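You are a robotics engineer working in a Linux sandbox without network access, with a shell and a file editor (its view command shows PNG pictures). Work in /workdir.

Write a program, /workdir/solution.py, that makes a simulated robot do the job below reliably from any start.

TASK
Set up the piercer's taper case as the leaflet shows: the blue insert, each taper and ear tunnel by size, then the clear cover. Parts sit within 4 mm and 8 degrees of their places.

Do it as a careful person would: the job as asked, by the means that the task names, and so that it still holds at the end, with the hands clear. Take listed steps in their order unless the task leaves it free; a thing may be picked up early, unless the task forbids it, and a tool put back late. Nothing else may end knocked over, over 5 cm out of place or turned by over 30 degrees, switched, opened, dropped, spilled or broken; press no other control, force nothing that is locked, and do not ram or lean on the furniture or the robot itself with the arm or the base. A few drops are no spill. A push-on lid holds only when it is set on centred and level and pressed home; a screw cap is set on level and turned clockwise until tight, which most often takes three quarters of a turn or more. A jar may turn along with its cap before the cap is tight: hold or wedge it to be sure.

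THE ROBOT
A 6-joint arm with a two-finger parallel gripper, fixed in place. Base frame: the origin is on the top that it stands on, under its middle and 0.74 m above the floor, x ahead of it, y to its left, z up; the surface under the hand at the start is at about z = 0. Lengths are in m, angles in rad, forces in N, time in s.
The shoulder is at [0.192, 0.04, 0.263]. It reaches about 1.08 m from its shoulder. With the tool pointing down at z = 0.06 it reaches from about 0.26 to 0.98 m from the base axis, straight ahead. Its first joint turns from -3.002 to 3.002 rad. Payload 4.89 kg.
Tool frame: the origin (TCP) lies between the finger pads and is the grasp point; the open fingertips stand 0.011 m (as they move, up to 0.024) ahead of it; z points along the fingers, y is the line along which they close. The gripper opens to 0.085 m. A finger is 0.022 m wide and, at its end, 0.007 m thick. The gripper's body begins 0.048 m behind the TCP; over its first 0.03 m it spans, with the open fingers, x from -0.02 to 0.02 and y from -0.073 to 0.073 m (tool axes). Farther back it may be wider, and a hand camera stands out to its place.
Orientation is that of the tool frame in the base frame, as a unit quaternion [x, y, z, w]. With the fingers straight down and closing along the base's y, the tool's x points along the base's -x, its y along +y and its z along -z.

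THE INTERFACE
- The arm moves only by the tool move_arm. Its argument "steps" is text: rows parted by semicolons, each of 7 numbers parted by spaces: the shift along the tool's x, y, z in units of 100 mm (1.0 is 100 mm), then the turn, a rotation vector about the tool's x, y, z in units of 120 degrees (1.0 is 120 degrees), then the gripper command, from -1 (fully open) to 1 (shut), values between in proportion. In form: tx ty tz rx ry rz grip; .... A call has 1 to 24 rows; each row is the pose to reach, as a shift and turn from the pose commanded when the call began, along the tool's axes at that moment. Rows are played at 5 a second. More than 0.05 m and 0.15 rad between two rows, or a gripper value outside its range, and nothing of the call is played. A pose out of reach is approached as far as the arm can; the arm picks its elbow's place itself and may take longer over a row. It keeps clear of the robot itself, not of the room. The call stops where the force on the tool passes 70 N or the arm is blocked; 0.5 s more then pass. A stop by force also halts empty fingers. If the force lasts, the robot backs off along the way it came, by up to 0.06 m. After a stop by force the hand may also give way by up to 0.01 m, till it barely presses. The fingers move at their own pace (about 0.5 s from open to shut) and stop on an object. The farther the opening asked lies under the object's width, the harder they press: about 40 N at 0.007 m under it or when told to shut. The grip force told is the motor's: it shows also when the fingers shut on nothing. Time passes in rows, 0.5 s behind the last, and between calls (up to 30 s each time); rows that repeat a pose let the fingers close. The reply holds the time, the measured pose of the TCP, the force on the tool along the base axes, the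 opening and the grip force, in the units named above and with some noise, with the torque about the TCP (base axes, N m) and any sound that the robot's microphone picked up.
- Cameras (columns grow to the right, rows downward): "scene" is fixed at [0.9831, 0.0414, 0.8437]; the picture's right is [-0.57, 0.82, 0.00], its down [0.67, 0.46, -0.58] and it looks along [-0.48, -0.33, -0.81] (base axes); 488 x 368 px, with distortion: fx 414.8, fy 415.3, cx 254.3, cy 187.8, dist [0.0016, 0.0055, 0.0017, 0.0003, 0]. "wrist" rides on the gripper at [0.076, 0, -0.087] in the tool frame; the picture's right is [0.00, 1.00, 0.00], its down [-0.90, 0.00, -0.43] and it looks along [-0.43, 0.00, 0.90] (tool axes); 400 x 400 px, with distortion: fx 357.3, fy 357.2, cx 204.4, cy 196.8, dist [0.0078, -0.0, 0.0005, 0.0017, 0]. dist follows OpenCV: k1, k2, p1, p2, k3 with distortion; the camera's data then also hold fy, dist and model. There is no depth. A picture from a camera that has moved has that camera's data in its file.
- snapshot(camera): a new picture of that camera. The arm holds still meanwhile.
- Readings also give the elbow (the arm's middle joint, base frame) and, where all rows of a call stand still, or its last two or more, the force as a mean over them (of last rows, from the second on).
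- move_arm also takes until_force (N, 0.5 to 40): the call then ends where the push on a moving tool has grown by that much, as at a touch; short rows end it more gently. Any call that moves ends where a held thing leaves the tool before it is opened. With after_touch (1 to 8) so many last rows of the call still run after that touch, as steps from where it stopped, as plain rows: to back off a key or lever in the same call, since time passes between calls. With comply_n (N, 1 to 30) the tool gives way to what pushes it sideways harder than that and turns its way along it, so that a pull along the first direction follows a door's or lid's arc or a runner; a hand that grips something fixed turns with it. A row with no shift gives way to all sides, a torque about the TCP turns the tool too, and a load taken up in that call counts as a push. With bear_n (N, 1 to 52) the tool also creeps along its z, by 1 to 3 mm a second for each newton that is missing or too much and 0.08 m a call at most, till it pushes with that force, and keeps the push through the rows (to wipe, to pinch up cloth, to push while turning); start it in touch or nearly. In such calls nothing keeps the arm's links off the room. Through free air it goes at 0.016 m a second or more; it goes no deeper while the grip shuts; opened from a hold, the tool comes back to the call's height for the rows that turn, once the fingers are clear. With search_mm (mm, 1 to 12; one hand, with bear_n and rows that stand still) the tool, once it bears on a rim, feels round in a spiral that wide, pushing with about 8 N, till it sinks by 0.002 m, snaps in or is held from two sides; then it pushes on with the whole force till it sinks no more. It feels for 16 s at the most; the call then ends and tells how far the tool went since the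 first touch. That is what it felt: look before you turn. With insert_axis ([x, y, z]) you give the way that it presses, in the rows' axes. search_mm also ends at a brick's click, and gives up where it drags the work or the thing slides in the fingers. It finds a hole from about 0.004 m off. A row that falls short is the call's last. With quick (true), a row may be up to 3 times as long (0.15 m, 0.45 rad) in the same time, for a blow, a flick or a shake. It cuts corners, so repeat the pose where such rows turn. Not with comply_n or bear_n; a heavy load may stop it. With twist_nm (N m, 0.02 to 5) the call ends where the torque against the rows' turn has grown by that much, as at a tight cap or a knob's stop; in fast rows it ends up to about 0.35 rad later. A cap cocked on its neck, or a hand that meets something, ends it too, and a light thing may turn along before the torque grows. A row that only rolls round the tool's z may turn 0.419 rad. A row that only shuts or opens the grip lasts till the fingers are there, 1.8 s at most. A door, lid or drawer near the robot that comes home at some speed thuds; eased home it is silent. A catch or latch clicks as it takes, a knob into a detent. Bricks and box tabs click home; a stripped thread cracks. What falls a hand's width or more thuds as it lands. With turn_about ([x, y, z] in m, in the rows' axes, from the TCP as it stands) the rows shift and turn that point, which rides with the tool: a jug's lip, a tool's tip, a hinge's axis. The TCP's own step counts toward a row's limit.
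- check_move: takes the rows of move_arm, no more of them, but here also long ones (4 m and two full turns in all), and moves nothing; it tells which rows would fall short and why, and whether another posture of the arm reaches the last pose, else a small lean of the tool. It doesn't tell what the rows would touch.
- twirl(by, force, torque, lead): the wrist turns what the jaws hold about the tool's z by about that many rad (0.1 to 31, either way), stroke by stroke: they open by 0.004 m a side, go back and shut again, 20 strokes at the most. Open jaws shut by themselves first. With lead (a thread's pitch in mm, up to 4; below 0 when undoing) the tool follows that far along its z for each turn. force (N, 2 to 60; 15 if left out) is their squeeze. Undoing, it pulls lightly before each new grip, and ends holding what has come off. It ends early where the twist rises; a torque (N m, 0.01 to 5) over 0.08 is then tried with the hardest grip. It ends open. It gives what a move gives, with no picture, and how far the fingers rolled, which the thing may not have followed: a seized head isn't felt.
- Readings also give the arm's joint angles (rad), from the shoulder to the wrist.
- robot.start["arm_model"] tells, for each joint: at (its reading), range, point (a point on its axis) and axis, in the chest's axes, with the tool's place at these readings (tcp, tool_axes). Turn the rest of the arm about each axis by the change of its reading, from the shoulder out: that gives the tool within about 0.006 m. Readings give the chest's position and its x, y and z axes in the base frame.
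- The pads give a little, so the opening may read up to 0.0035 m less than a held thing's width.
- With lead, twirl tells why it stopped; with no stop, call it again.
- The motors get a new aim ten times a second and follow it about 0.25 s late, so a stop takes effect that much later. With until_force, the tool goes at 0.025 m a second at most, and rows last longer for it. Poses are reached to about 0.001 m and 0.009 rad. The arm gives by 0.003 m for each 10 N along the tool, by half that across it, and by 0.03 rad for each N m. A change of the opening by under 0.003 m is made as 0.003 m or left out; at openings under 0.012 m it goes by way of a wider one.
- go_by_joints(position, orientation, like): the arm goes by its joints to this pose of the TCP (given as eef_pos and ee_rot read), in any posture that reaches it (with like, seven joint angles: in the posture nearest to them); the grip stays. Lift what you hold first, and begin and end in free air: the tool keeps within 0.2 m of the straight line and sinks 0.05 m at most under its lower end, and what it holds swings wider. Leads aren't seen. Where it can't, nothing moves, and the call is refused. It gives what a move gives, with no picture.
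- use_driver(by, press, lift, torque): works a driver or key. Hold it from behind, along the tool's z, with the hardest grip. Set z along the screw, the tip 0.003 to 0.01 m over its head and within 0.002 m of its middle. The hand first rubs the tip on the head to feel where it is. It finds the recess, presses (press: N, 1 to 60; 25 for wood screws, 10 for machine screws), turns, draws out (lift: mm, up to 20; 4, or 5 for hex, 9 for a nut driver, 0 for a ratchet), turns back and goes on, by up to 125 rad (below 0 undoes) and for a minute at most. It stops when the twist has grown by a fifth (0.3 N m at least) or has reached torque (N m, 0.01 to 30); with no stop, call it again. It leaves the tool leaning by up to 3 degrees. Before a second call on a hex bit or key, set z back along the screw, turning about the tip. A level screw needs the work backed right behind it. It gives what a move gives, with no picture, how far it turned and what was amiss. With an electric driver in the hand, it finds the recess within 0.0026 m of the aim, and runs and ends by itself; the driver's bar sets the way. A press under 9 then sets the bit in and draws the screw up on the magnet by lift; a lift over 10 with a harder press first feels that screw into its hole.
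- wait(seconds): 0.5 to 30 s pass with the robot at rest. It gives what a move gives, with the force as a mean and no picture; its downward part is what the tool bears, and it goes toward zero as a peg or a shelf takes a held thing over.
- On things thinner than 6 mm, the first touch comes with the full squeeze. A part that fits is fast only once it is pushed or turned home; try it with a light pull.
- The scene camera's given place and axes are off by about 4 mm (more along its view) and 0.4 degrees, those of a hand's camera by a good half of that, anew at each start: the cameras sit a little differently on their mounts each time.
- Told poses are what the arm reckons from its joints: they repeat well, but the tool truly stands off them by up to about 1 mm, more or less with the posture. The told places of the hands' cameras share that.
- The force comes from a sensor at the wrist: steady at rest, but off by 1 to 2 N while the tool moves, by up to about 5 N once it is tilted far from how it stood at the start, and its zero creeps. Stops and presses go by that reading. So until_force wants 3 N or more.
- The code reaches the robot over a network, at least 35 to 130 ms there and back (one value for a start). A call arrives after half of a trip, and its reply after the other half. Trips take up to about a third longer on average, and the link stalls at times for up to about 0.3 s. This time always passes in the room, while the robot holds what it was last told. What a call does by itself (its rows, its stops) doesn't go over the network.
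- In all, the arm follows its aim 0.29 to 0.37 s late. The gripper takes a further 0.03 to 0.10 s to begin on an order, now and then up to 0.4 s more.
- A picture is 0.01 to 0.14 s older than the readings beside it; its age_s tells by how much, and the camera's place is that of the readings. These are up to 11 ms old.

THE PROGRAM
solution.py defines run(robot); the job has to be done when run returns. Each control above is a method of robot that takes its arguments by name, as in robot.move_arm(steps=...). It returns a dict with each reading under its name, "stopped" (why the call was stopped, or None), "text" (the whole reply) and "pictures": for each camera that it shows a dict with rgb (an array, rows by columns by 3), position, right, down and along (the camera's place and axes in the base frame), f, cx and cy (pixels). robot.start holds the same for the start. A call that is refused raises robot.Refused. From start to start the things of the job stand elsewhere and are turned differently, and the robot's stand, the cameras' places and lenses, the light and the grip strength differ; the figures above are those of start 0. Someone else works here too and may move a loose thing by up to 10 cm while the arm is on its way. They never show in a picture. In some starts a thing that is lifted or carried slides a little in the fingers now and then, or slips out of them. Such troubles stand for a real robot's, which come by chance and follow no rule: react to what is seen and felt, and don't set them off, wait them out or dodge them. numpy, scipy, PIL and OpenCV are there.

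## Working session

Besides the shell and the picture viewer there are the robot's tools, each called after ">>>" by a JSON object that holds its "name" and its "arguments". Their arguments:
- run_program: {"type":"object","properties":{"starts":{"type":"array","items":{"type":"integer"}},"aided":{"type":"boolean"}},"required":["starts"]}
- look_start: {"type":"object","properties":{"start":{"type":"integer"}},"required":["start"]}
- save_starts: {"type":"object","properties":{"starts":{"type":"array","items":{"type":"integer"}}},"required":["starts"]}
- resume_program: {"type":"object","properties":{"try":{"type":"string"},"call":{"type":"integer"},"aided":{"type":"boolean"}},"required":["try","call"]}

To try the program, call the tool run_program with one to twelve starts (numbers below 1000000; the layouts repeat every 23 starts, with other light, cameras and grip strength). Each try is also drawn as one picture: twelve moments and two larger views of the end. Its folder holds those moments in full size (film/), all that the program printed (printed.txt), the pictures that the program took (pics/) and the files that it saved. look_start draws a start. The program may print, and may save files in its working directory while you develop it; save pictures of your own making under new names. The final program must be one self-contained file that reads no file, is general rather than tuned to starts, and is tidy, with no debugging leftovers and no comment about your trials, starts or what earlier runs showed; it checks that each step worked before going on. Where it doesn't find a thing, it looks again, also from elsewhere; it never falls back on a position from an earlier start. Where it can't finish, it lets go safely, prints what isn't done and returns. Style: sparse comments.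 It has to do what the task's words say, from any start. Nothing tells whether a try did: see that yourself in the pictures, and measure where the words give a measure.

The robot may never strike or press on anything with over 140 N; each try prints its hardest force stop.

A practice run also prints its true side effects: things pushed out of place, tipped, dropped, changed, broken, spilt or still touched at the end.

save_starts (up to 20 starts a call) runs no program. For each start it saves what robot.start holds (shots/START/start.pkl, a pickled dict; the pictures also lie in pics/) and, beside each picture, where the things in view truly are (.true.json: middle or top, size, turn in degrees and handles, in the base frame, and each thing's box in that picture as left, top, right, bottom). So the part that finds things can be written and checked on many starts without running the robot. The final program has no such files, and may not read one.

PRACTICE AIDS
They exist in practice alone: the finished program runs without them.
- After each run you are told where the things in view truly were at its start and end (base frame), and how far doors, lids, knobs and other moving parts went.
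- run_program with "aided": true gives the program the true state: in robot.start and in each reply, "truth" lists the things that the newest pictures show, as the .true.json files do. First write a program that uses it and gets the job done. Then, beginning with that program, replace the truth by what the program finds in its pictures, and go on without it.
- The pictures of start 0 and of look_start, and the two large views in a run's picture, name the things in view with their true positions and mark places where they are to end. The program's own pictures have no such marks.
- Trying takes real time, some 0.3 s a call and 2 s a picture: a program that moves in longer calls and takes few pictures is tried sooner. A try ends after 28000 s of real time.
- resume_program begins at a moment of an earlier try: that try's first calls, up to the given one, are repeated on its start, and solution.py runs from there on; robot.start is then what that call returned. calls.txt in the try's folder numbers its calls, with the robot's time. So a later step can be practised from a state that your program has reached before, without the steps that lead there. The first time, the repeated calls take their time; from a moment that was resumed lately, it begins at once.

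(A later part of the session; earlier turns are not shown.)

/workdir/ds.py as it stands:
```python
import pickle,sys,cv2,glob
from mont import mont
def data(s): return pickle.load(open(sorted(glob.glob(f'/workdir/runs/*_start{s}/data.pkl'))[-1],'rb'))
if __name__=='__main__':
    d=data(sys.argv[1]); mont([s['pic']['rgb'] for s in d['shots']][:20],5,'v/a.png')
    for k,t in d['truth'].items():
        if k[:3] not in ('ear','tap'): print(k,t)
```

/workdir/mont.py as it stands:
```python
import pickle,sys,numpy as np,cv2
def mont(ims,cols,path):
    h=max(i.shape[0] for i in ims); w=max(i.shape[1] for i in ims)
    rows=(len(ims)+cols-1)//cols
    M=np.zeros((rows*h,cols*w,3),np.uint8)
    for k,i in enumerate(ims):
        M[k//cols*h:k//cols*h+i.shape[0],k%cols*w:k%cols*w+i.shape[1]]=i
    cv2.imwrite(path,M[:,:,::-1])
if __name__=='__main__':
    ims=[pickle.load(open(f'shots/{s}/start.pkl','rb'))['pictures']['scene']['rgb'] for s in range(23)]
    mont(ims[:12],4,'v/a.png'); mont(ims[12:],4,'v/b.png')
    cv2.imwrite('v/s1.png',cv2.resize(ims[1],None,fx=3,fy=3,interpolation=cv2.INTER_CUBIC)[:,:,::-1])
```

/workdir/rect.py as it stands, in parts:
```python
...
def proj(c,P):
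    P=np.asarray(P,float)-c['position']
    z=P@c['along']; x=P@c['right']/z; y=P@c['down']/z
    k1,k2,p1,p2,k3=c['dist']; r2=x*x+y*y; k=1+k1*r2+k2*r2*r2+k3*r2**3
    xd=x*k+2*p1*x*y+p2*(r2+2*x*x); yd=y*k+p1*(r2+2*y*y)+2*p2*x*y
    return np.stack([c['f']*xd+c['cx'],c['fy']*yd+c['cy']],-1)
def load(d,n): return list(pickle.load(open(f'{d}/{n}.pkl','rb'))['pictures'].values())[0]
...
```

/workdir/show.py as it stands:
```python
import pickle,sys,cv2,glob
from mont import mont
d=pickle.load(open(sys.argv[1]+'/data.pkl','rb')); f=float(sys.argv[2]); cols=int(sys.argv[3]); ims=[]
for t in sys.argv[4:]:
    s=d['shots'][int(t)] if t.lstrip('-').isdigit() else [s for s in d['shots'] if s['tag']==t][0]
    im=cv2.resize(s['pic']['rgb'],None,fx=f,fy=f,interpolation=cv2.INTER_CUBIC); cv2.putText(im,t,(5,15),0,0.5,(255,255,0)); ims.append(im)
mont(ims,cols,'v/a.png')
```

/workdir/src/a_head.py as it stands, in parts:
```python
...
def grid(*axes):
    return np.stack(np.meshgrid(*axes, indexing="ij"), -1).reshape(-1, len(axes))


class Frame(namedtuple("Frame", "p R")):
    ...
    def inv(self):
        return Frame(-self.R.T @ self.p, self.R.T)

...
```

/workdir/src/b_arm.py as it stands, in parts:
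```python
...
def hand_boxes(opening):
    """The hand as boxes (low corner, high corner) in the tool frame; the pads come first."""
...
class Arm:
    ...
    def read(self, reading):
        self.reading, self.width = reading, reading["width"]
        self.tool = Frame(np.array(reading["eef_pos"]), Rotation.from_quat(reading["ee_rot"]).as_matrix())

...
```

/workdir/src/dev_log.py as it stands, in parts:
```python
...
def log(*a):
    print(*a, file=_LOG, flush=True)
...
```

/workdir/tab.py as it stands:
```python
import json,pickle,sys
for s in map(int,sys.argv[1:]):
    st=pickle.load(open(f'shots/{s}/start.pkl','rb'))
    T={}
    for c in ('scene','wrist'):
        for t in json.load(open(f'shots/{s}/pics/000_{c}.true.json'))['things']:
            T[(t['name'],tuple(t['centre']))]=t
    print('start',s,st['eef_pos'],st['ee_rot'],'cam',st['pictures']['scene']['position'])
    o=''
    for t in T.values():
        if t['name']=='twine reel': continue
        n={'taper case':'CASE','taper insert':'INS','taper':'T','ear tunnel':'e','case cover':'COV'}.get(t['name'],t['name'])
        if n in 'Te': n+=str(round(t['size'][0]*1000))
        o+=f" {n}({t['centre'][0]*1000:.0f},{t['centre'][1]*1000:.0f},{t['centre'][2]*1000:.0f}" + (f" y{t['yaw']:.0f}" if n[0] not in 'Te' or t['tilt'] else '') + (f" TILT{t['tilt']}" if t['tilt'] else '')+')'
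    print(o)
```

View /workdir/v/a.png

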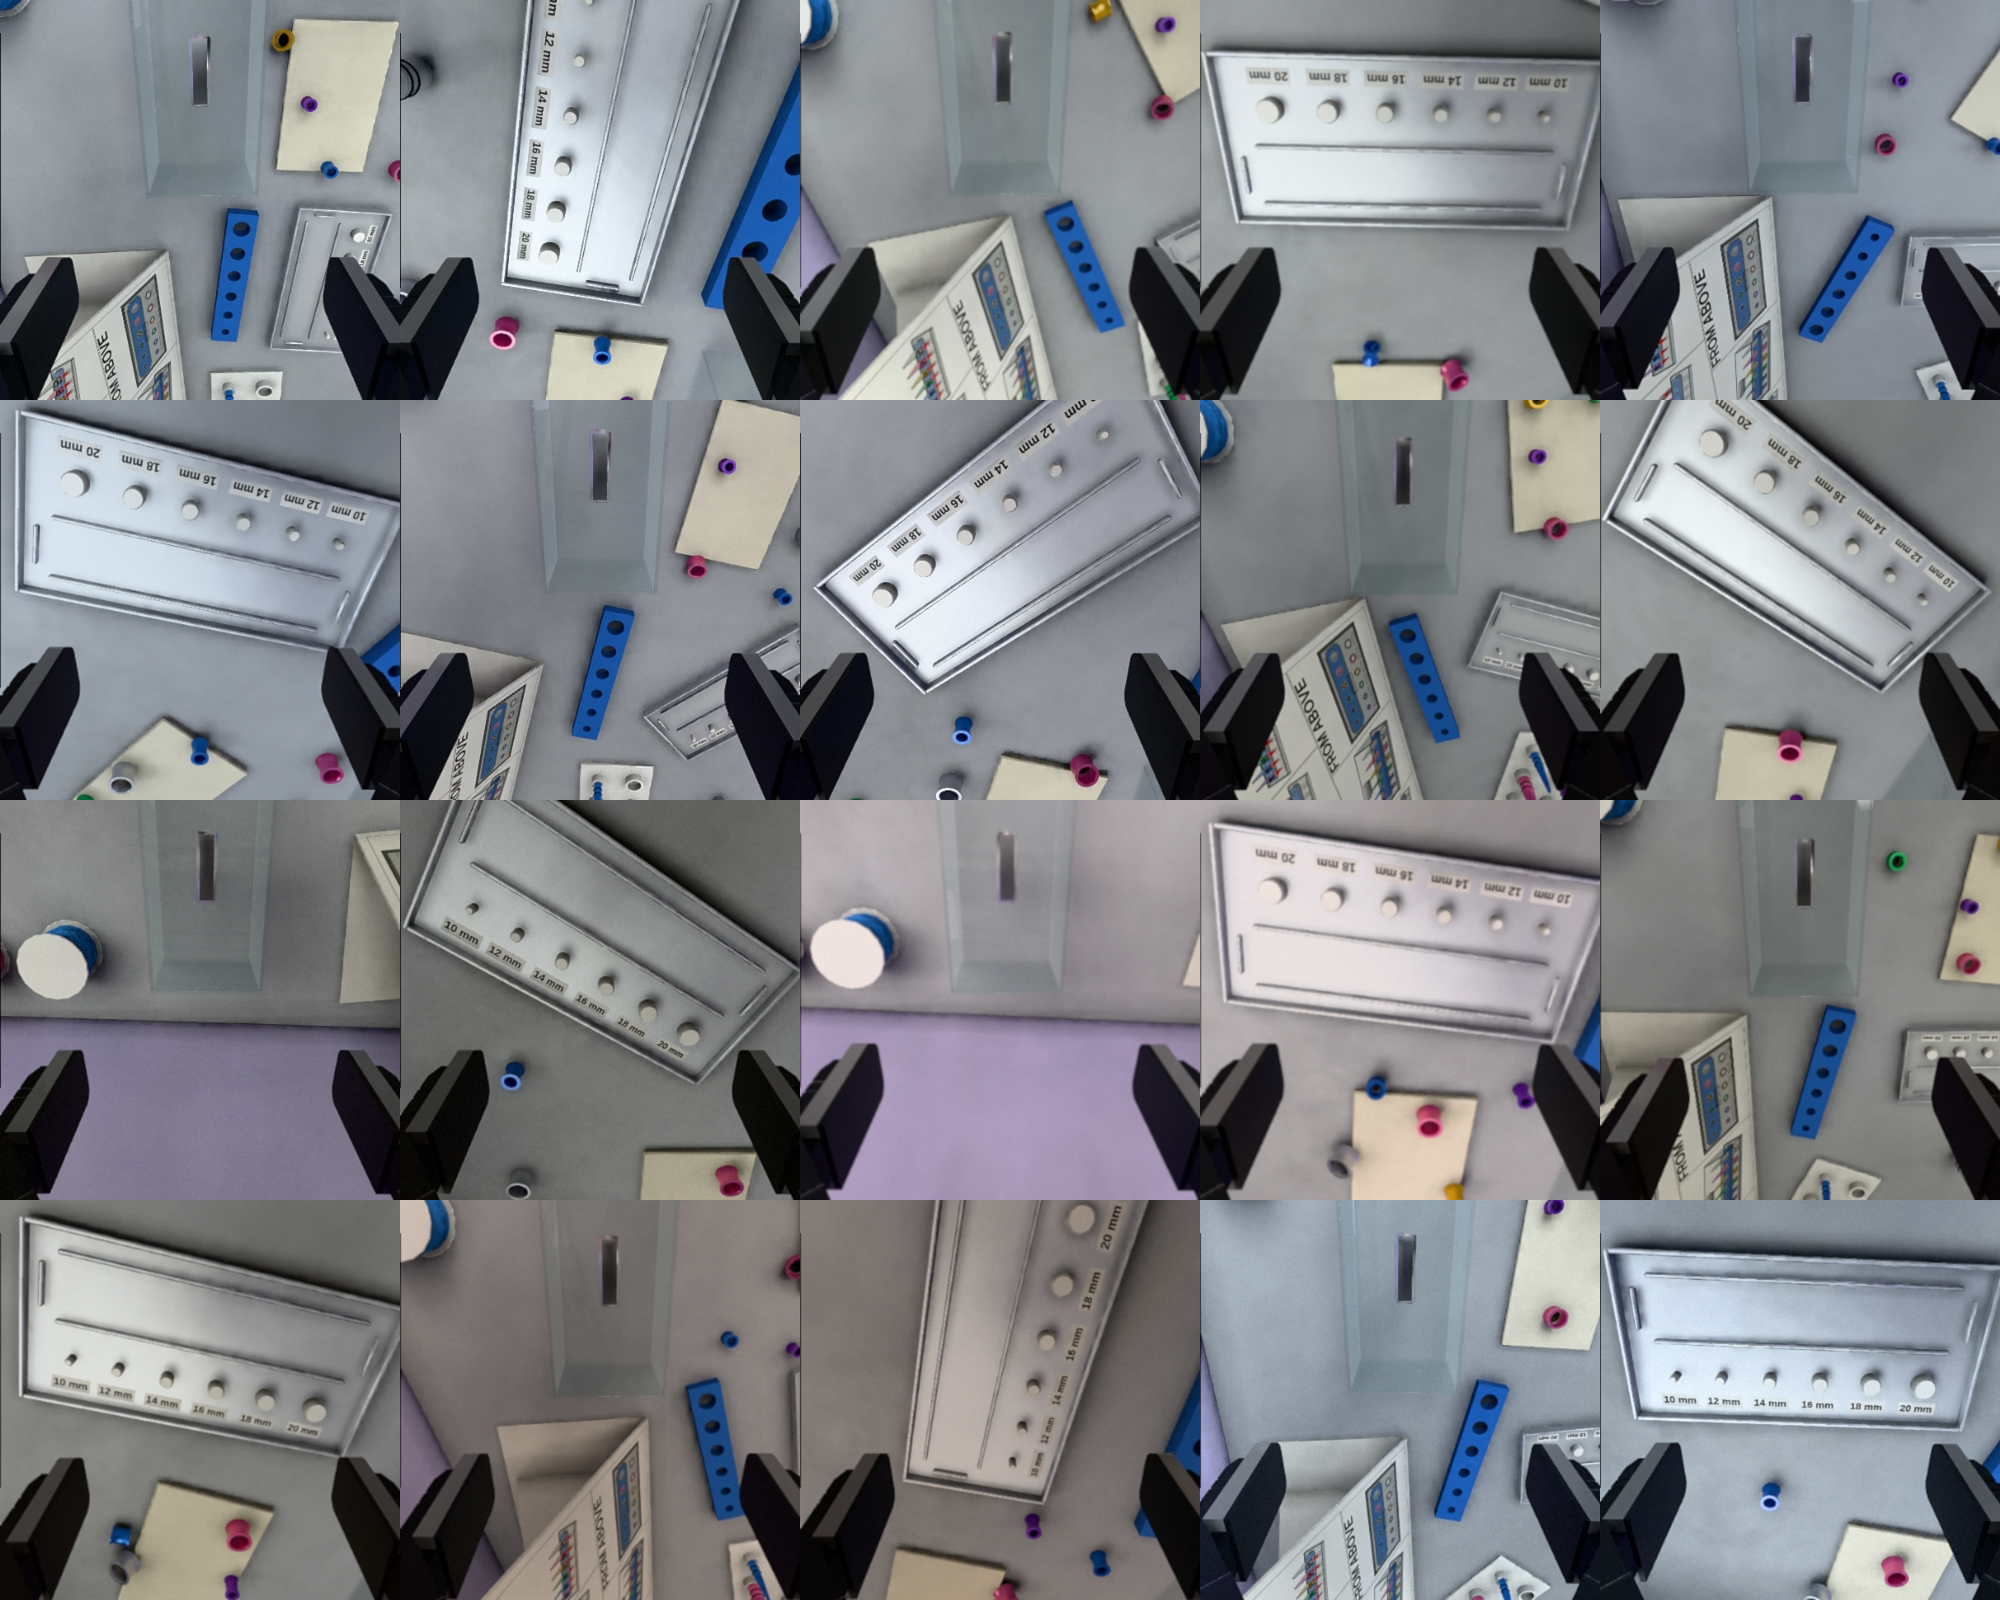

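```bash
cd /workdir && python3 tab.py $(seq 0 22) | sed -e 's/drying rack/R/;s/drip board/B/;s/leaflet/L/' | cut -c1-520 | awk 'NR%2==1{printf "%s %s %s %s %s\n",$1,$2,$3,$4,$5} NR%2==0{print}' | sed -e 's/ T[0-9]*([0-9]*,-\?[0-9]*,[0-9]*)//g' | head -60
```

```text
start 0 [0.3515, -0.5066, 0.2584]
 CASE(568,-205,7 y174) INS(553,-331,8 y173) e14(316,-253,14) e16(391,-222,14) e18(256,-73,8) e20(253,-284,11 y-114 TILT22) e22(398,-136,8) e24(431,-56,8) COV(269,-367,58 y179)
start 1 [0.489, 0.2064, 0.2616]
 CASE(609,-60,7 y108) INS(621,-286,8 y-169) e14(341,-169,14) e16(419,-96,7 y103 TILT90) e18(282,-166,14) e20(313,-227,9 y-168 TILT90) e22(422,-175,11 y-67 TILT21) e24(417,65,8) COV(332,-328,58 y166)
start 2 [0.6, -0.0749, 0.274]
 CASE(692,-198,7 y-180) INS(721,-336,8 y177) e14(439,-244,14) e18(435,-35,8) e22(493,-245,14) e24(575,-16,8) COV(383,-376,58 y160) B(439,-217,3 y179)
start 3 [0.6328, -0.0054, 0.3272]
 CASE(705,-110,7 y43) INS(723,-286,8 y-4) e14(409,-244,14) e16(529,-124,8) e18(463,27,8) e20(322,-226,8) e22(498,-231,14) COV(425,-390,58 y162) B(428,-218,3 y-177)
start 4 [0.3157, -0.4416, 0.317]
 CASE(695,-147,7 y91) INS(717,-351,8 y-24) e14(446,-303,8) e16(517,-188,14) e18(416,-96,14) e20(351,-292,8) e22(517,-312,8) e24(467,-128,14) COV(426,-406,58 y0)
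start 5 [0.6416, -0.0628, 0.3164]
 CASE(604,-132,7 y139) INS(603,-328,8 y178) e16(441,-134,8) e18(309,-49,8) e20(235,-254,9 y-97 TILT90) e22(422,-248,11 y-98 TILT20) e24(365,-135,8) COV(326,-379,58 y11) R(854,-258,9 y-173)
start 6 [0.4215, -0.2535, 0.3412]
 CASE(600,-157,7 y180) INS(613,-279,8 y-164) e14(334,-169,14) e16(509,-32,8) e18(193,-171,8) e20(299,-184,14) e22(409,-191,12 y-4 TILT27) e24(374,-103,14) COV(278,-350,58 y-5) B(354,-133,3 y-180)
start 7 [0.4416, -0.2134, 0.332]
 CASE(659,-144,7 y-49) INS(667,-345,8 y2) e14(385,-217,14) e16(525,-311,8) e18(375,-80,8) e20(343,-225,14) e22(425,-250,12 y36 TILT25) e24(397,-128,11 y34 TILT19) COV(359,-372,58 y-165) B(386,-190,3 y179)
start 8 [0.3246, -0.3527, 0.2519]
 CASE(664,-157,7 y85) INS(700,-325,8 y-180) e14(460,-228,14) e16(536,-84,8) e18(363,-209,8 y97 TILT90) e20(348,-160,8) e22(514,-228,14) e24(487,-25,8) COV(439,-393,58 y157)
start 9 [0.5446, -0.1926, 0.3367]
 CASE(643,-197,7 y62) INS(657,-390,8 y-173) e14(389,-227,14) e16(522,-10,8) e18(344,-166,14) e22(469,-211,14) T22(886,-105,11 y163 TILT90) e24(472,-15,8) COV(366,-362,58 y168) B(390,-200,3 y178)
start 10 [0.4106, -0.4322, 0.2688]
 CASE(637,-80,7 y-65) INS(568,-263,8 y2) e14(348,-156,14) e16(460,-11,8) e18(332,-53,8) e20(306,-178,14) e22(414,-178,14) e24(391,-56,8) COV(293,-284,58 y-174) L(618,-471,133 y177)
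start 11 [0.4363, -0.3143, 0.3247]
 CASE(604,-104,7 y-75) INS(665,-357,8 y-163) e14(410,-228,14) e16(464,-174,14) e18(318,-59,8) e20(298,-185,8) e22(464,-228,14) e24(392,-107,8) COV(369,-336,58 y-174) B(410,-201,3 y180)
start 12 [0.3318, -0.4527, 0.331]
 CASE(521,-85,7 y-106) INS(501,-294,8 y-171) e14(270,-262,14) e16(398,-41,8) e18(125,-276,8) e20(236,-284,14) e22(340,-253,14) e24(273,-69,8) COV(294,-452,58 y-88)
start 13 [0.4104, -0.4982, 0.2495]
 CASE(616,-190,7 y179) INS(651,-338,8 y-26) e14(335,-199,14) e16(422,-174,14) e18(274,-279,8) e20(301,-184,14) e22(459,-204,12 y152 TILT26) e24(350,-126,14) COV(342,-390,58 y-166)
start 14 [0.3653, -0.2727, 0.3176]
 CASE(579,-73,7 y-65) INS(551,-332,8 y-30) e14(339,-242,14) e16(435,-35,8) e18(265,-61,8) e20(286,-253,14) e22(403,-229,14) e24(357,-20,8) COV(267,-399,58 y179) B(334,-216,3 y-169)
start 15 [0.2625, -0.4493, 0.2385]
 CASE(616,-164,7 y92) INS(646,-329,8 y0) e14(509,-282,8) e16(497,-163,10 y-23 TILT25) e18(310,-299,8) e20(385,-255,14) e22(473,-211,14) e24(410,-146,12 y113 TILT21) COV(443,-464,58 y93)
start 16 [0.5697, -0.1582, 0.3053]
 CASE(564,-110,7 y-89) INS(585,-341,8 y168) e14(350,-189,14) e16(383,-79,7 y0 TILT90) e18(306,-272,8) e20(288,-161,14) e22(415,-177,14) e24(351,-88,13 y-149 TILT29) COV(309,-367,58 y1) B(363,-146,3 y176)
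start 17 [0.4165, -0.2247, 0.2926]
 CASE(645,-210,7 y171) INS(641,-356,8 y-177) e14(410,-228,14) e16(470,-92,8) e18(353,-58,8) e20(300,-175,8) e22(463,-263,11 y-122 TILT19) e24(393,-35,8) COV(399,-403,58 y178) B(410,-201,3 y-180)
start 18 [0.4082, -0.48, 0.2363]
 CASE(709,-142,7 y1) INS(687,-300,8 y-176) e14(562,-201,8) e16(533,-272,8) e18(340,-66,8 y20 TILT90) e20(379,-197,11 y19 TILT23) e22(470,-199,11 y-171 TILT22) e24(403,-146,14) COV(421,-386,58 y-13)
start 19 [0.5123, -0.121, 0.2829]
 CASE(648,-152,7 y-60) INS(621,-341,8 y-177) e14(413,-256,14) e16(501,-160,8) e22(504,-231,8) e24(473,-106,8) COV(349,-354,58 y179) B(413,-229,3 y179)
start 20 [0.2472, -0.4057, 0.2978]
 CASE(497,-137,7 y-83) INS(493,-330,8 y169) e14(198,-279,14) e16(366,-132,8) e18(174,-218,11 y-1 TILT22) e20(136,-287,8) e22(304,-255,14) e24(251,-194,12 y-156 TILT24) COV(248,-420,58 y-179)
start 21 [0.3696, -0.3648, 0.2488]
 CASE(609,-231,7 y-179) INS(595,-347,8 y-5) e14(380,-254,14) e16(585,-9,8) e18(320,-138,8) e20(213,-254,8) e22(417,-271,14) e24(451,-55,8) COV(320,-363,58 y-178) B(354,-220,3 y179)
start 22 [0.3579, -0.5233, 0.2736]
 CASE(684,-134,7 y45) INS(691,-335,8 y13) e14(460,-228,14) e16(499,-119,8) e18(412,-62,8) e20(386,-229,14) e22(514,-228,14) e24(513,-57,8) COV(424,-335,58 y178)
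```

```bash
cd /workdir && cat > t1.py <<'E'
from ds import *
from rect import proj
import numpy as np
ims=[]
def crop(sh,c,h=36,out=240):
    uv=proj(sh['pic'],np.array(c)); 
    im=cv2.getRectSubPix(sh['pic']['rgb'],(2*h,2*h),tuple(map(float,uv)))
    return cv2.resize(im,(out,out),interpolation=cv2.INTER_CUBIC)
for s in (46,47,50,51,55,61,62,64):
    d=data(s); sh=d['shots']
    for n,h in (('ear tunnel24',32),('taper22',60)):
        for x in [x for x in sh if x['tag']==n][:2]: ims.append(crop(x,d['truth'][n]['centre'],h))
    while len(ims)%4: ims.append(ims[-1]*0)
mont(ims,8,'v/a.png')
d=data(0) if 0 else pickle.load(open('runs/007_start0/data.pkl','rb'))
print([s['tag'] for s in d['shots']])
E
python3 t1.py
```

```text
['insert open', 'insert shut', 'insert lifted', 'insert hover', 'insert in', 'taper0 open', 'taper0 shut', 'taper0 lifted', 'taper0 hover', 'taper0 in', 'taper1 open', 'taper1 shut', 'taper1 lifted', 'taper1 hover', 'taper1 in', 'taper5 open', 'taper5 shut', 'taper5 lifted', 'taper5 hover', 'taper5 in', 'tunnel0 open', 'tunnel0 shut', 'tunnel0 lifted', 'tunnel0 hover', 'tunnel0 in', 'tunnel4 open', 'tunnel4 shut', 'tunnel4 lifted', 'tunnel4 hover', 'tunnel4 in', 'tunnel5 open', 'tunnel5 shut', 'tunnel5 lifted', 'tunnel5 hover', 'tunnel5 in', 'coverside', 'covertop', 'cover open', 'cover shut', 'cover lifted', 'cover high', 'cover hover', 'cover in', 'end']
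```

View /workdir/v/a.png

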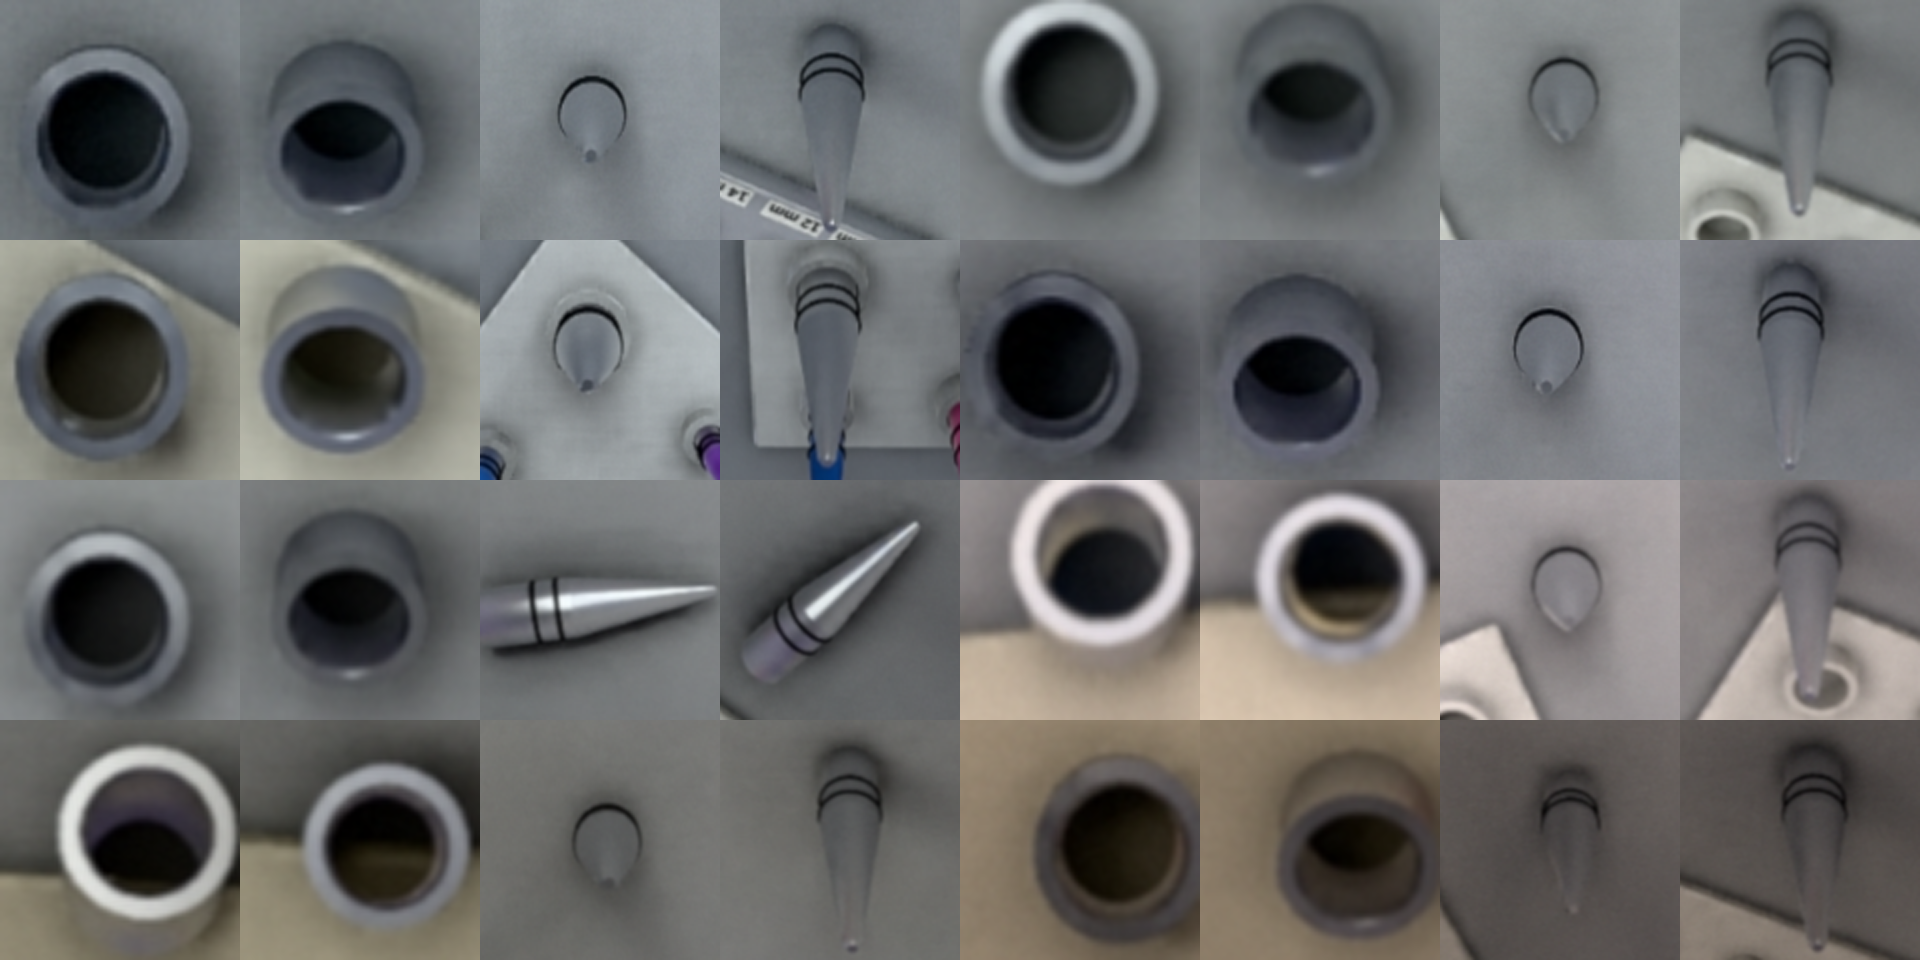

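```bash
cd /workdir && python3 show.py runs/007_start0 1.2 4 'insert shut' 'insert hover' 'taper0 shut' 'taper1 hover' 'taper5 hover' 'taper5 in' 'tunnel0 hover' 'tunnel5 hover' coverside 'cover open' 'cover hover' end
```

```text
(no output)
```

View /workdir/v/a.png

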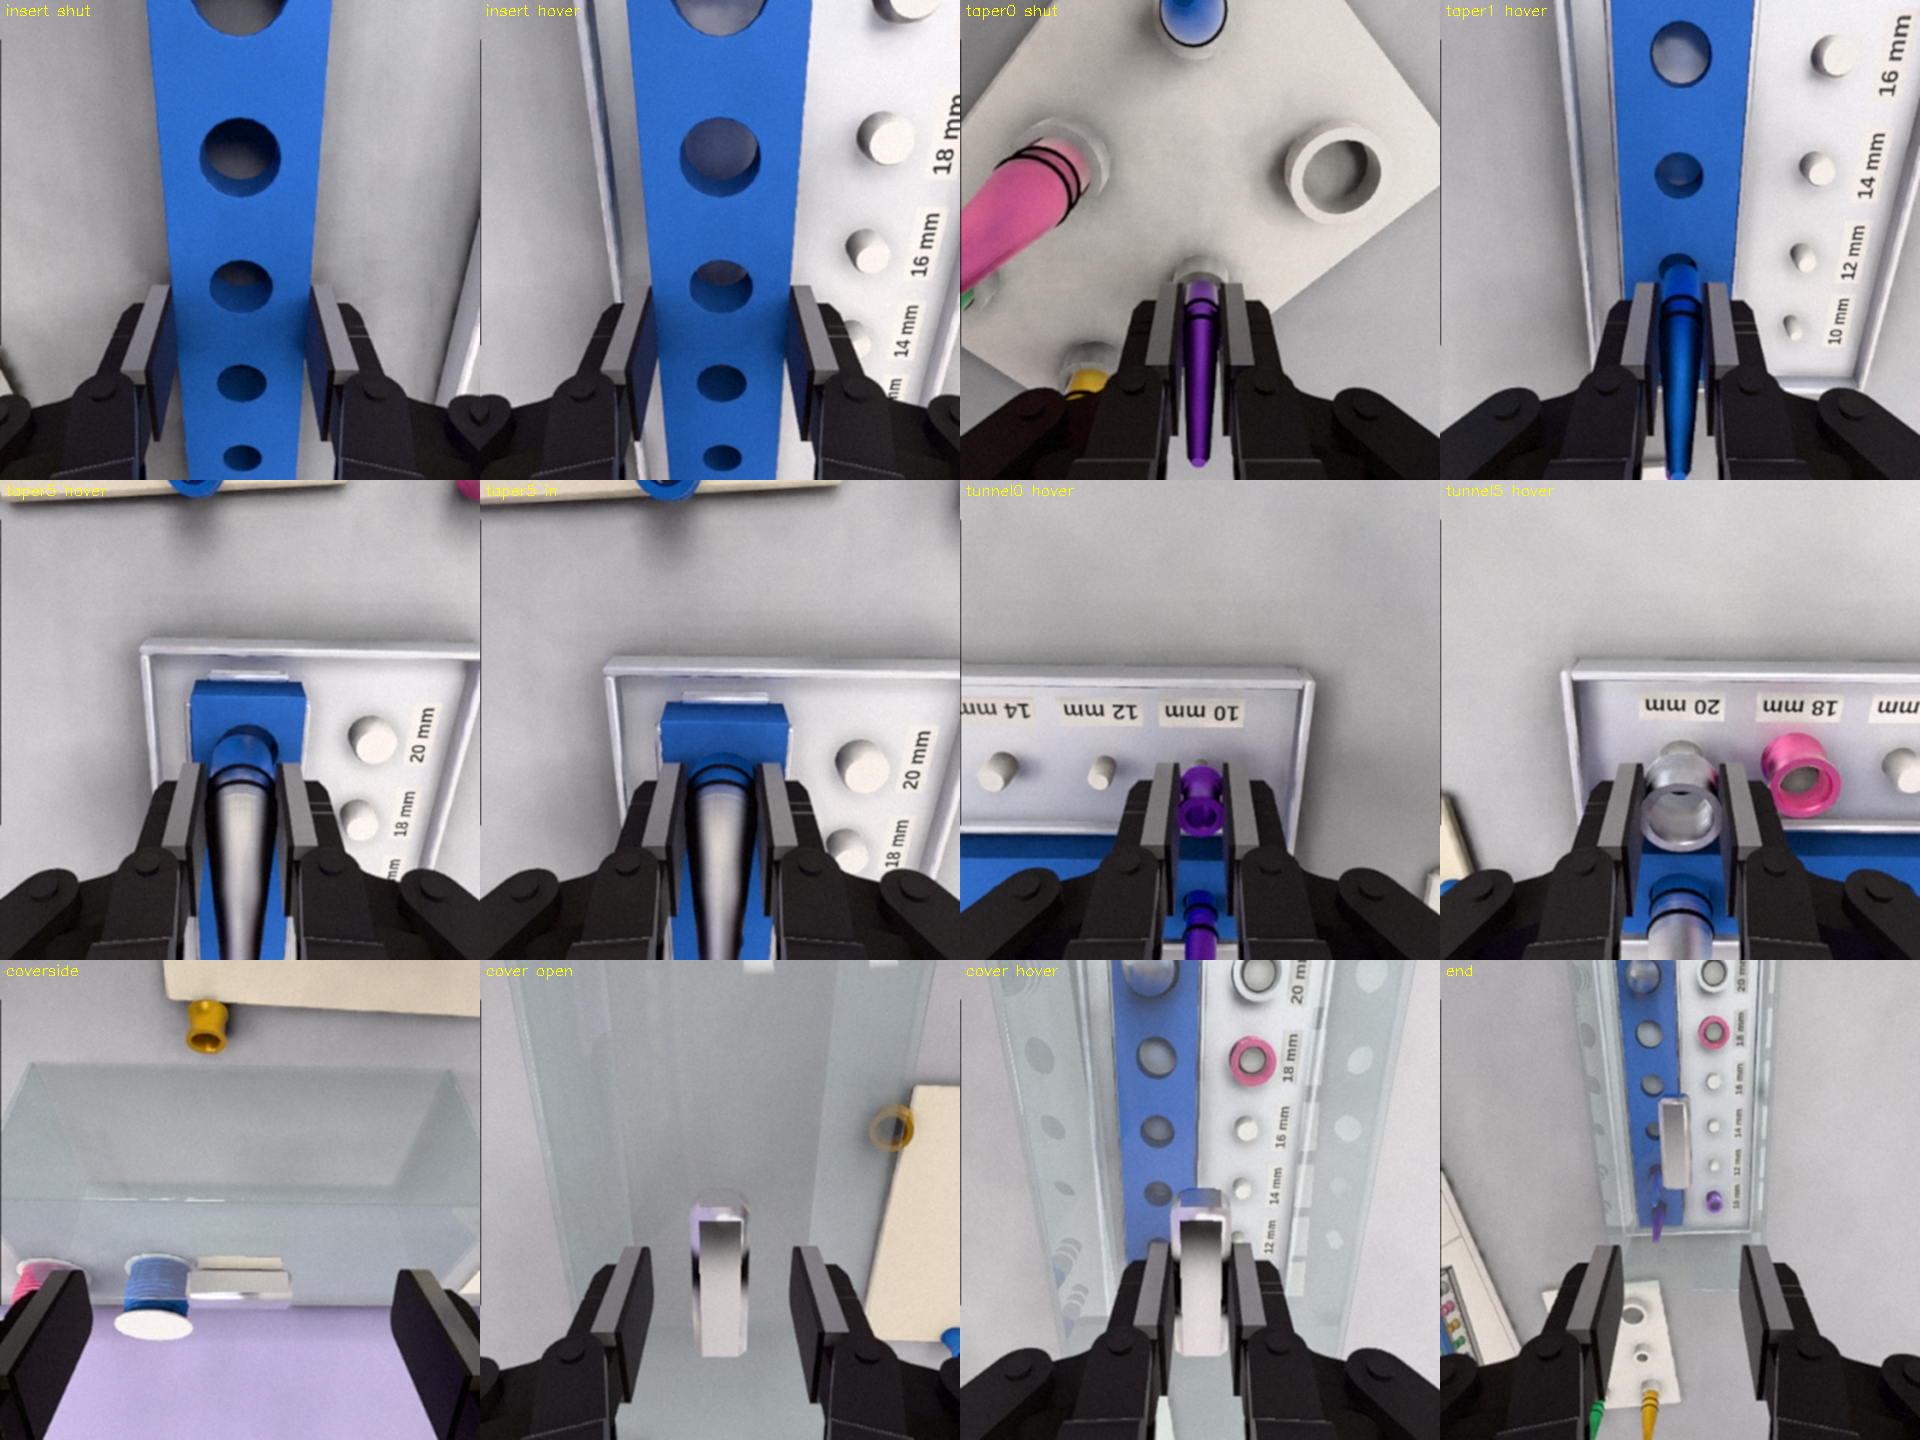

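```bash
cd /workdir && cat > t1.py <<'E'
from ds import *
from rect import proj
import numpy as np
np.set_printoptions(precision=2,suppress=True,linewidth=200)
S=(46,47,50,51,55,58,61,62,64,66)
H={}
for s in S:
    d=data(s); sv=[x for x in d['shots'] if x['tag']=='survey']
    px=np.concatenate([x['pic']['rgb'][:240:4,::4].reshape(-1,3) for x in sv]).astype(float)+1
    wb=np.median(px/px.mean(1,keepdims=True),0)
    print(s,wb,[int(np.median(x['pic']['rgb'][:240])) for x in sv])
    for n,t in d['truth'].items():
        if n[:3] in('ear','tap') and n!='taper case':
            for x in sv:
                uv=proj(x['pic'],np.array(t['centre']))
                if 10<uv[0]<390 and 10<uv[1]<240:
                    im=cv2.getRectSubPix(x['pic']['rgb'],(15,15),tuple(map(float,uv))).reshape(-1,3)/wb/np.median(x['pic']['rgb'][:240])
                    c=(im[:,0]-(im[:,1]+im[:,2])/2)+1j*(im[:,1]-im[:,2])*.866
                    k=np.argsort(-abs(c))[:40]
                    H.setdefault(n,[]).append(np.c_[np.degrees(np.angle(c[k]*np.exp(1j*0)))%360,abs(c[k]),im[k].max(1)])
for n in sorted(H):
    a=np.concatenate(H[n]); print(n,np.percentile(a[:,0],[3,50,97]),np.percentile(a[:,1],[5,50,95]),np.percentile(a[:,2],[5,50,95]))
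p=d['shots'][0]['pic']; print({k:v for k,v in p.items() if k!='rgb'})
E
python3 t1.py
```

```text
46 [0.96 1.   1.04] [136, 139, 146, 146, 137, 137, 133, 151, 141, 141, 148, 136]
47 [0.97 1.01 1.02] [126, 138, 156, 139, 144, 145, 146, 151, 147, 173, 150, 131]
50 [0.94 1.   1.06] [140, 144, 135, 139, 128, 135, 133, 137, 156, 143, 149, 135]
51 [0.97 0.99 1.04] [127, 143, 140, 145, 128, 122, 130, 147, 155, 149, 133, 128]
55 [0.98 1.01 1.02] [132, 145, 144, 143, 138, 141, 130, 142, 155, 146, 148, 136]
58 [1.   1.01 0.99] [119, 109, 112, 120, 118, 113, 111, 106, 115, 118, 118, 112]
61 [1.02 0.98 0.99] [159, 174, 174, 170, 167, 167, 170, 166, 175, 178, 174, 165]
62 [1.01 1.01 0.99] [131, 131, 136, 124, 118, 116, 119, 125, 133, 146, 132, 116]
64 [1.05 0.99 0.96] [109, 112, 112, 100, 109, 107, 115, 117, 116, 121, 107, 109]
66 [0.93 1.   1.07] [147, 148, 173, 150, 144, 128, 145, 147, 150, 150, 148, 129]
ear tunnel14 [270.42 273.9  278.53] [0.37 0.48 0.67] [0.53 0.86 1.57]
ear tunnel16 [210.65 214.47 218.94] [0.48 0.69 0.93] [0.68 0.99 1.63]
ear tunnel18 [127.47 142.34 148.3 ] [0.39 0.55 0.78] [0.53 0.9  1.61]
ear tunnel20 [37.64 42.71 44.77] [0.59 0.83 1.06] [0.84 1.16 1.66]
ear tunnel22 [329.05 337.4  347.98] [0.44 0.53 0.65] [0.68 1.01 1.59]
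ear tunnel24 [ 36.15  49.97 264.78] [0.02 0.08 0.17] [0.13 0.53 1.46]
taper insert [213.13 214.27 215.61] [0.75 0.81 0.86] [1.04 1.11 1.17]
taper12 [272.09 275.12 277.6 ] [0.41 0.53 0.62] [0.73 0.91 1.04]
taper14 [210.44 212.59 217.24] [0.59 0.74 0.85] [0.86 0.99 1.12]
taper16 [139.39 145.38 148.66] [0.55 0.62 0.69] [0.72 0.85 0.94]
taper18 [41.98 44.39 45.66] [0.8  0.92 1.03] [0.98 1.16 1.27]
taper20 [332.68 336.75 339.68] [0.52 0.62 0.66] [1.05 1.24 1.34]
taper22 [ 32.18 219.85 240.89] [0.03 0.04 0.06] [0.65 0.76 1.51]
{'position': array([ 0.22, -0.21,  0.41]), 'right': array([1., 0., 0.]), 'down': array([ 0.  , -0.96,  0.29]), 'along': array([ 0.  , -0.29, -0.96]), 'f': 357.3, 'cx': 204.4, 'cy': 196.8, 'fy': 357.2, 'dist': array([ 0.01, -0.  ,  0.  ,  0.  ,  0.  ]), 'model': 'radial', 'age_s': 0.019}
```

```bash
cd /workdir && cat > src/c_view.py <<'E'
# ---------------------------------------------------------------- pictures

Tint = namedtuple("Tint", "hue strength pure")
CELL = 0.002
CHART_CORNER, CHART_SIZE = np.array([-0.1, -0.7]), (650, 520)


def blur(image, sigma):
    return cv2.GaussianBlur(image, (0, 0), sigma)


def corners(low, high):
    return grid(*zip(low, high))


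class Optics:
    """The hand camera's true seat and its colour cast."""

    def __init__(self, picture, tool):
        self.mount = Frame(camera_axes(picture).T @ (picture["position"] - tool.p), np.eye(3))
        self.casts = []

    @property
    def cast(self):
        return np.median(self.casts[:12], 0)


def camera_axes(picture):
    return Rotation.from_matrix(np.stack([picture[k] for k in ("right", "down", "along")], 1)).as_matrix()


class View:
    def __init__(self, picture, tool, width, optics):
        self.rgb, self.tool, self.optics = picture["rgb"], tool, optics
        self.seat = Frame(tool.p, camera_axes(picture))
        self.f = picture["f"]
        self.scale = np.array([self.f, picture.get("fy", self.f)])
        self.centre = np.array([picture["cx"], picture["cy"]])
        self.dist = picture.get("dist", np.zeros(5))
        self.clear = np.pad(np.ones(np.subtract(self.rgb.shape[:2], 6), np.uint8), 3)
        self.hide([tool(corners(*box)) for box in hand_boxes(width)[:-2]], 9 if width > 0.06 else 1)
        colours = self.rgb[self.clear > 0][::7] + np.float32(1)
        self.level = np.median(colours)
        optics.casts.append(np.median(colours / colours.mean(1, keepdims=True), 0))
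        self.layers = {}

    @property
    def camera(self):
        return self.seat @ self.optics.mount

    def project(self, points):
        local = self.camera.inv()(points)
        x, y = np.moveaxis(local[..., :2] / np.maximum(local[..., 2:], 0.01), -1, 0).clip(-2, 2)
        k1, k2, p1, p2, _ = self.dist
        r2 = x * x + y * y
        k = 1 + k1 * r2 + k2 * r2 * r2 + 2 * (p1 * y + p2 * x)
        return np.stack([x * k + p2 * r2, y * k + p1 * r2], -1) * self.scale + self.centre

    def hide(self, hulls, margin):
        for hull in hulls:
            outline = cv2.convexHull(np.round(self.project(hull)).astype(np.int32))
            cv2.fillConvexPoly(self.clear, outline, 0)
            cv2.polylines(self.clear, [outline], True, 0, 2 * margin)

    def without(self, hulls):
        view = copy.copy(self)
        view.clear = self.clear.copy()
        view.hide(hulls, 3)
        return view

    def shows(self, pixels):
        u, v = np.moveaxis(np.round(pixels).astype(int), -1, 0)
        return self.clear[v.clip(0, len(self.clear) - 1), u.clip(0, self.clear.shape[1] - 1)] > 0

    def layer(self, tint):
        """Per pixel: how much of the tint it has, then the logarithms of red, green and blue."""
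        if tint not in self.layers:
            image = blur(self.rgb / (self.optics.cast * self.level).astype(np.float32), 0.6)
            r, g, b = cv2.split(image)
            chroma = (r - (g + b) / 2 + 0.866j * (g - b)) * np.exp(-1j * np.radians(tint.hue))
            if tint.pure:
                amount = np.maximum(chroma.real - 1.5 * np.abs(chroma.imag), 0)
            else:
                amount = blur(chroma.real / (g + 0.1), 0.7)
            self.layers = {tint: np.dstack([amount / tint.strength, np.log(image + 0.08)]).astype(np.float32)}
        return self.layers[tint]

    def darkness(self, size):
        """How much darker each pixel is than the ground round it."""
        brightness = self.layer(WARM)[..., 1:].max(2)
        return cv2.morphologyEx(brightness, cv2.MORPH_BLACKHAT, np.ones((size, size), np.uint8))


def chart(views, paint, heights, unseen=0.0):
    """Lays paint(view) on level planes; gives the mean over the views, at the height where it is least."""
    images = [np.dstack([paint(view) * view.clear, view.clear]).astype(np.float32) for view in views]
    means = []
    for z in heights:
        total = 0
        for view, image in zip(views, images):
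            world = view.camera.inv()
            lens = np.r_[np.c_[np.diag(view.scale), view.centre], [[0, 0, 1]]]
            plane = np.c_[world.R[:, :2] * CELL, world(np.r_[CHART_CORNER, z])]
            total = total + cv2.warpPerspective(image, lens @ plane, CHART_SIZE,
                                                flags=cv2.INTER_LINEAR | cv2.WARP_INVERSE_MAP)
        means.append((total[..., 0] + 0.05 * unseen) / (total[..., 1] + 0.05))
    return np.min(means, 0)


def peaks(score, count, apart):
    """The best cells of a chart as (x, y, row, column)."""
    score, found = score.copy(), []
    for _ in range(count):
        _, best, _, cell = cv2.minMaxLoc(score)
        found.append((best, CHART_CORNER + CELL * np.array(cell), cell[::-1]))
        cv2.circle(score, cell, int(apart / CELL), -1e3, -1)
    return found


WARM = Tint(45, 0.05, False)
TEAL = Tint(165, 0.03, False)
COLOURS = [Tint(hue, 0.4, True) for hue in (274, 213, 144, 43, 337)] + [WARM]


E
cat > dev.py <<'E'
import pickle,glob,sys,time,numpy as np,cv2
from mont import mont
from ds import data
import os
for f in ('a_head','b_arm','c_view','d_shape','e_fit','f_find'):
    if os.path.exists(f'/workdir/src/{f}.py'): exec(compile(open(f'/workdir/src/{f}.py').read(),f'/workdir/src/{f}.py','exec'))
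np.set_printoptions(precision=2,suppress=True,linewidth=200)
S=(46,47,50,51,55,58,61,62,64,66)
def tool_of(r): return Frame(np.array(r['eef_pos']),Rotation.from_quat(r['ee_rot']).as_matrix())
def load(s,d=None):
    d=d or data(s); sh=d['shots']
    o=Optics(sh[0]['pic'],tool_of(sh[0]['reading'])); V={}
    for x in sh: V.setdefault(x['tag'],[]).append(View(x['pic'],tool_of(x['reading']),x['reading']['width'],o))
    return d,o,V
def gray(a,lo,hi): return cv2.cvtColor(np.clip((a-lo)/(hi-lo)*255,0,255).astype(np.uint8),cv2.COLOR_GRAY2RGB)
E
cat > t1.py <<'E'
from dev import *
ims=[]
for s in (47,61,64):
    d,o,V=load(s); v=V['survey']; t=time.time()
    ims.append(gray(chart(v,lambda w:w.layer(TEAL)[...,0].clip(-1,3),(0,.1)),-1,3))
    ims.append(gray(chart(v,lambda w:w.layer(WARM)[...,0].clip(-1,3),(0,)),-1,3))
    ims.append(gray(chart(v,lambda w:w.darkness(7),(0.007,)),0,.4)); print(time.time()-t)
mont([i[::-1] for i in ims],3,'v/a.png')
E
python3 t1.py
```

```text
0.522423505783081
0.4246804714202881
0.44512271881103516
```

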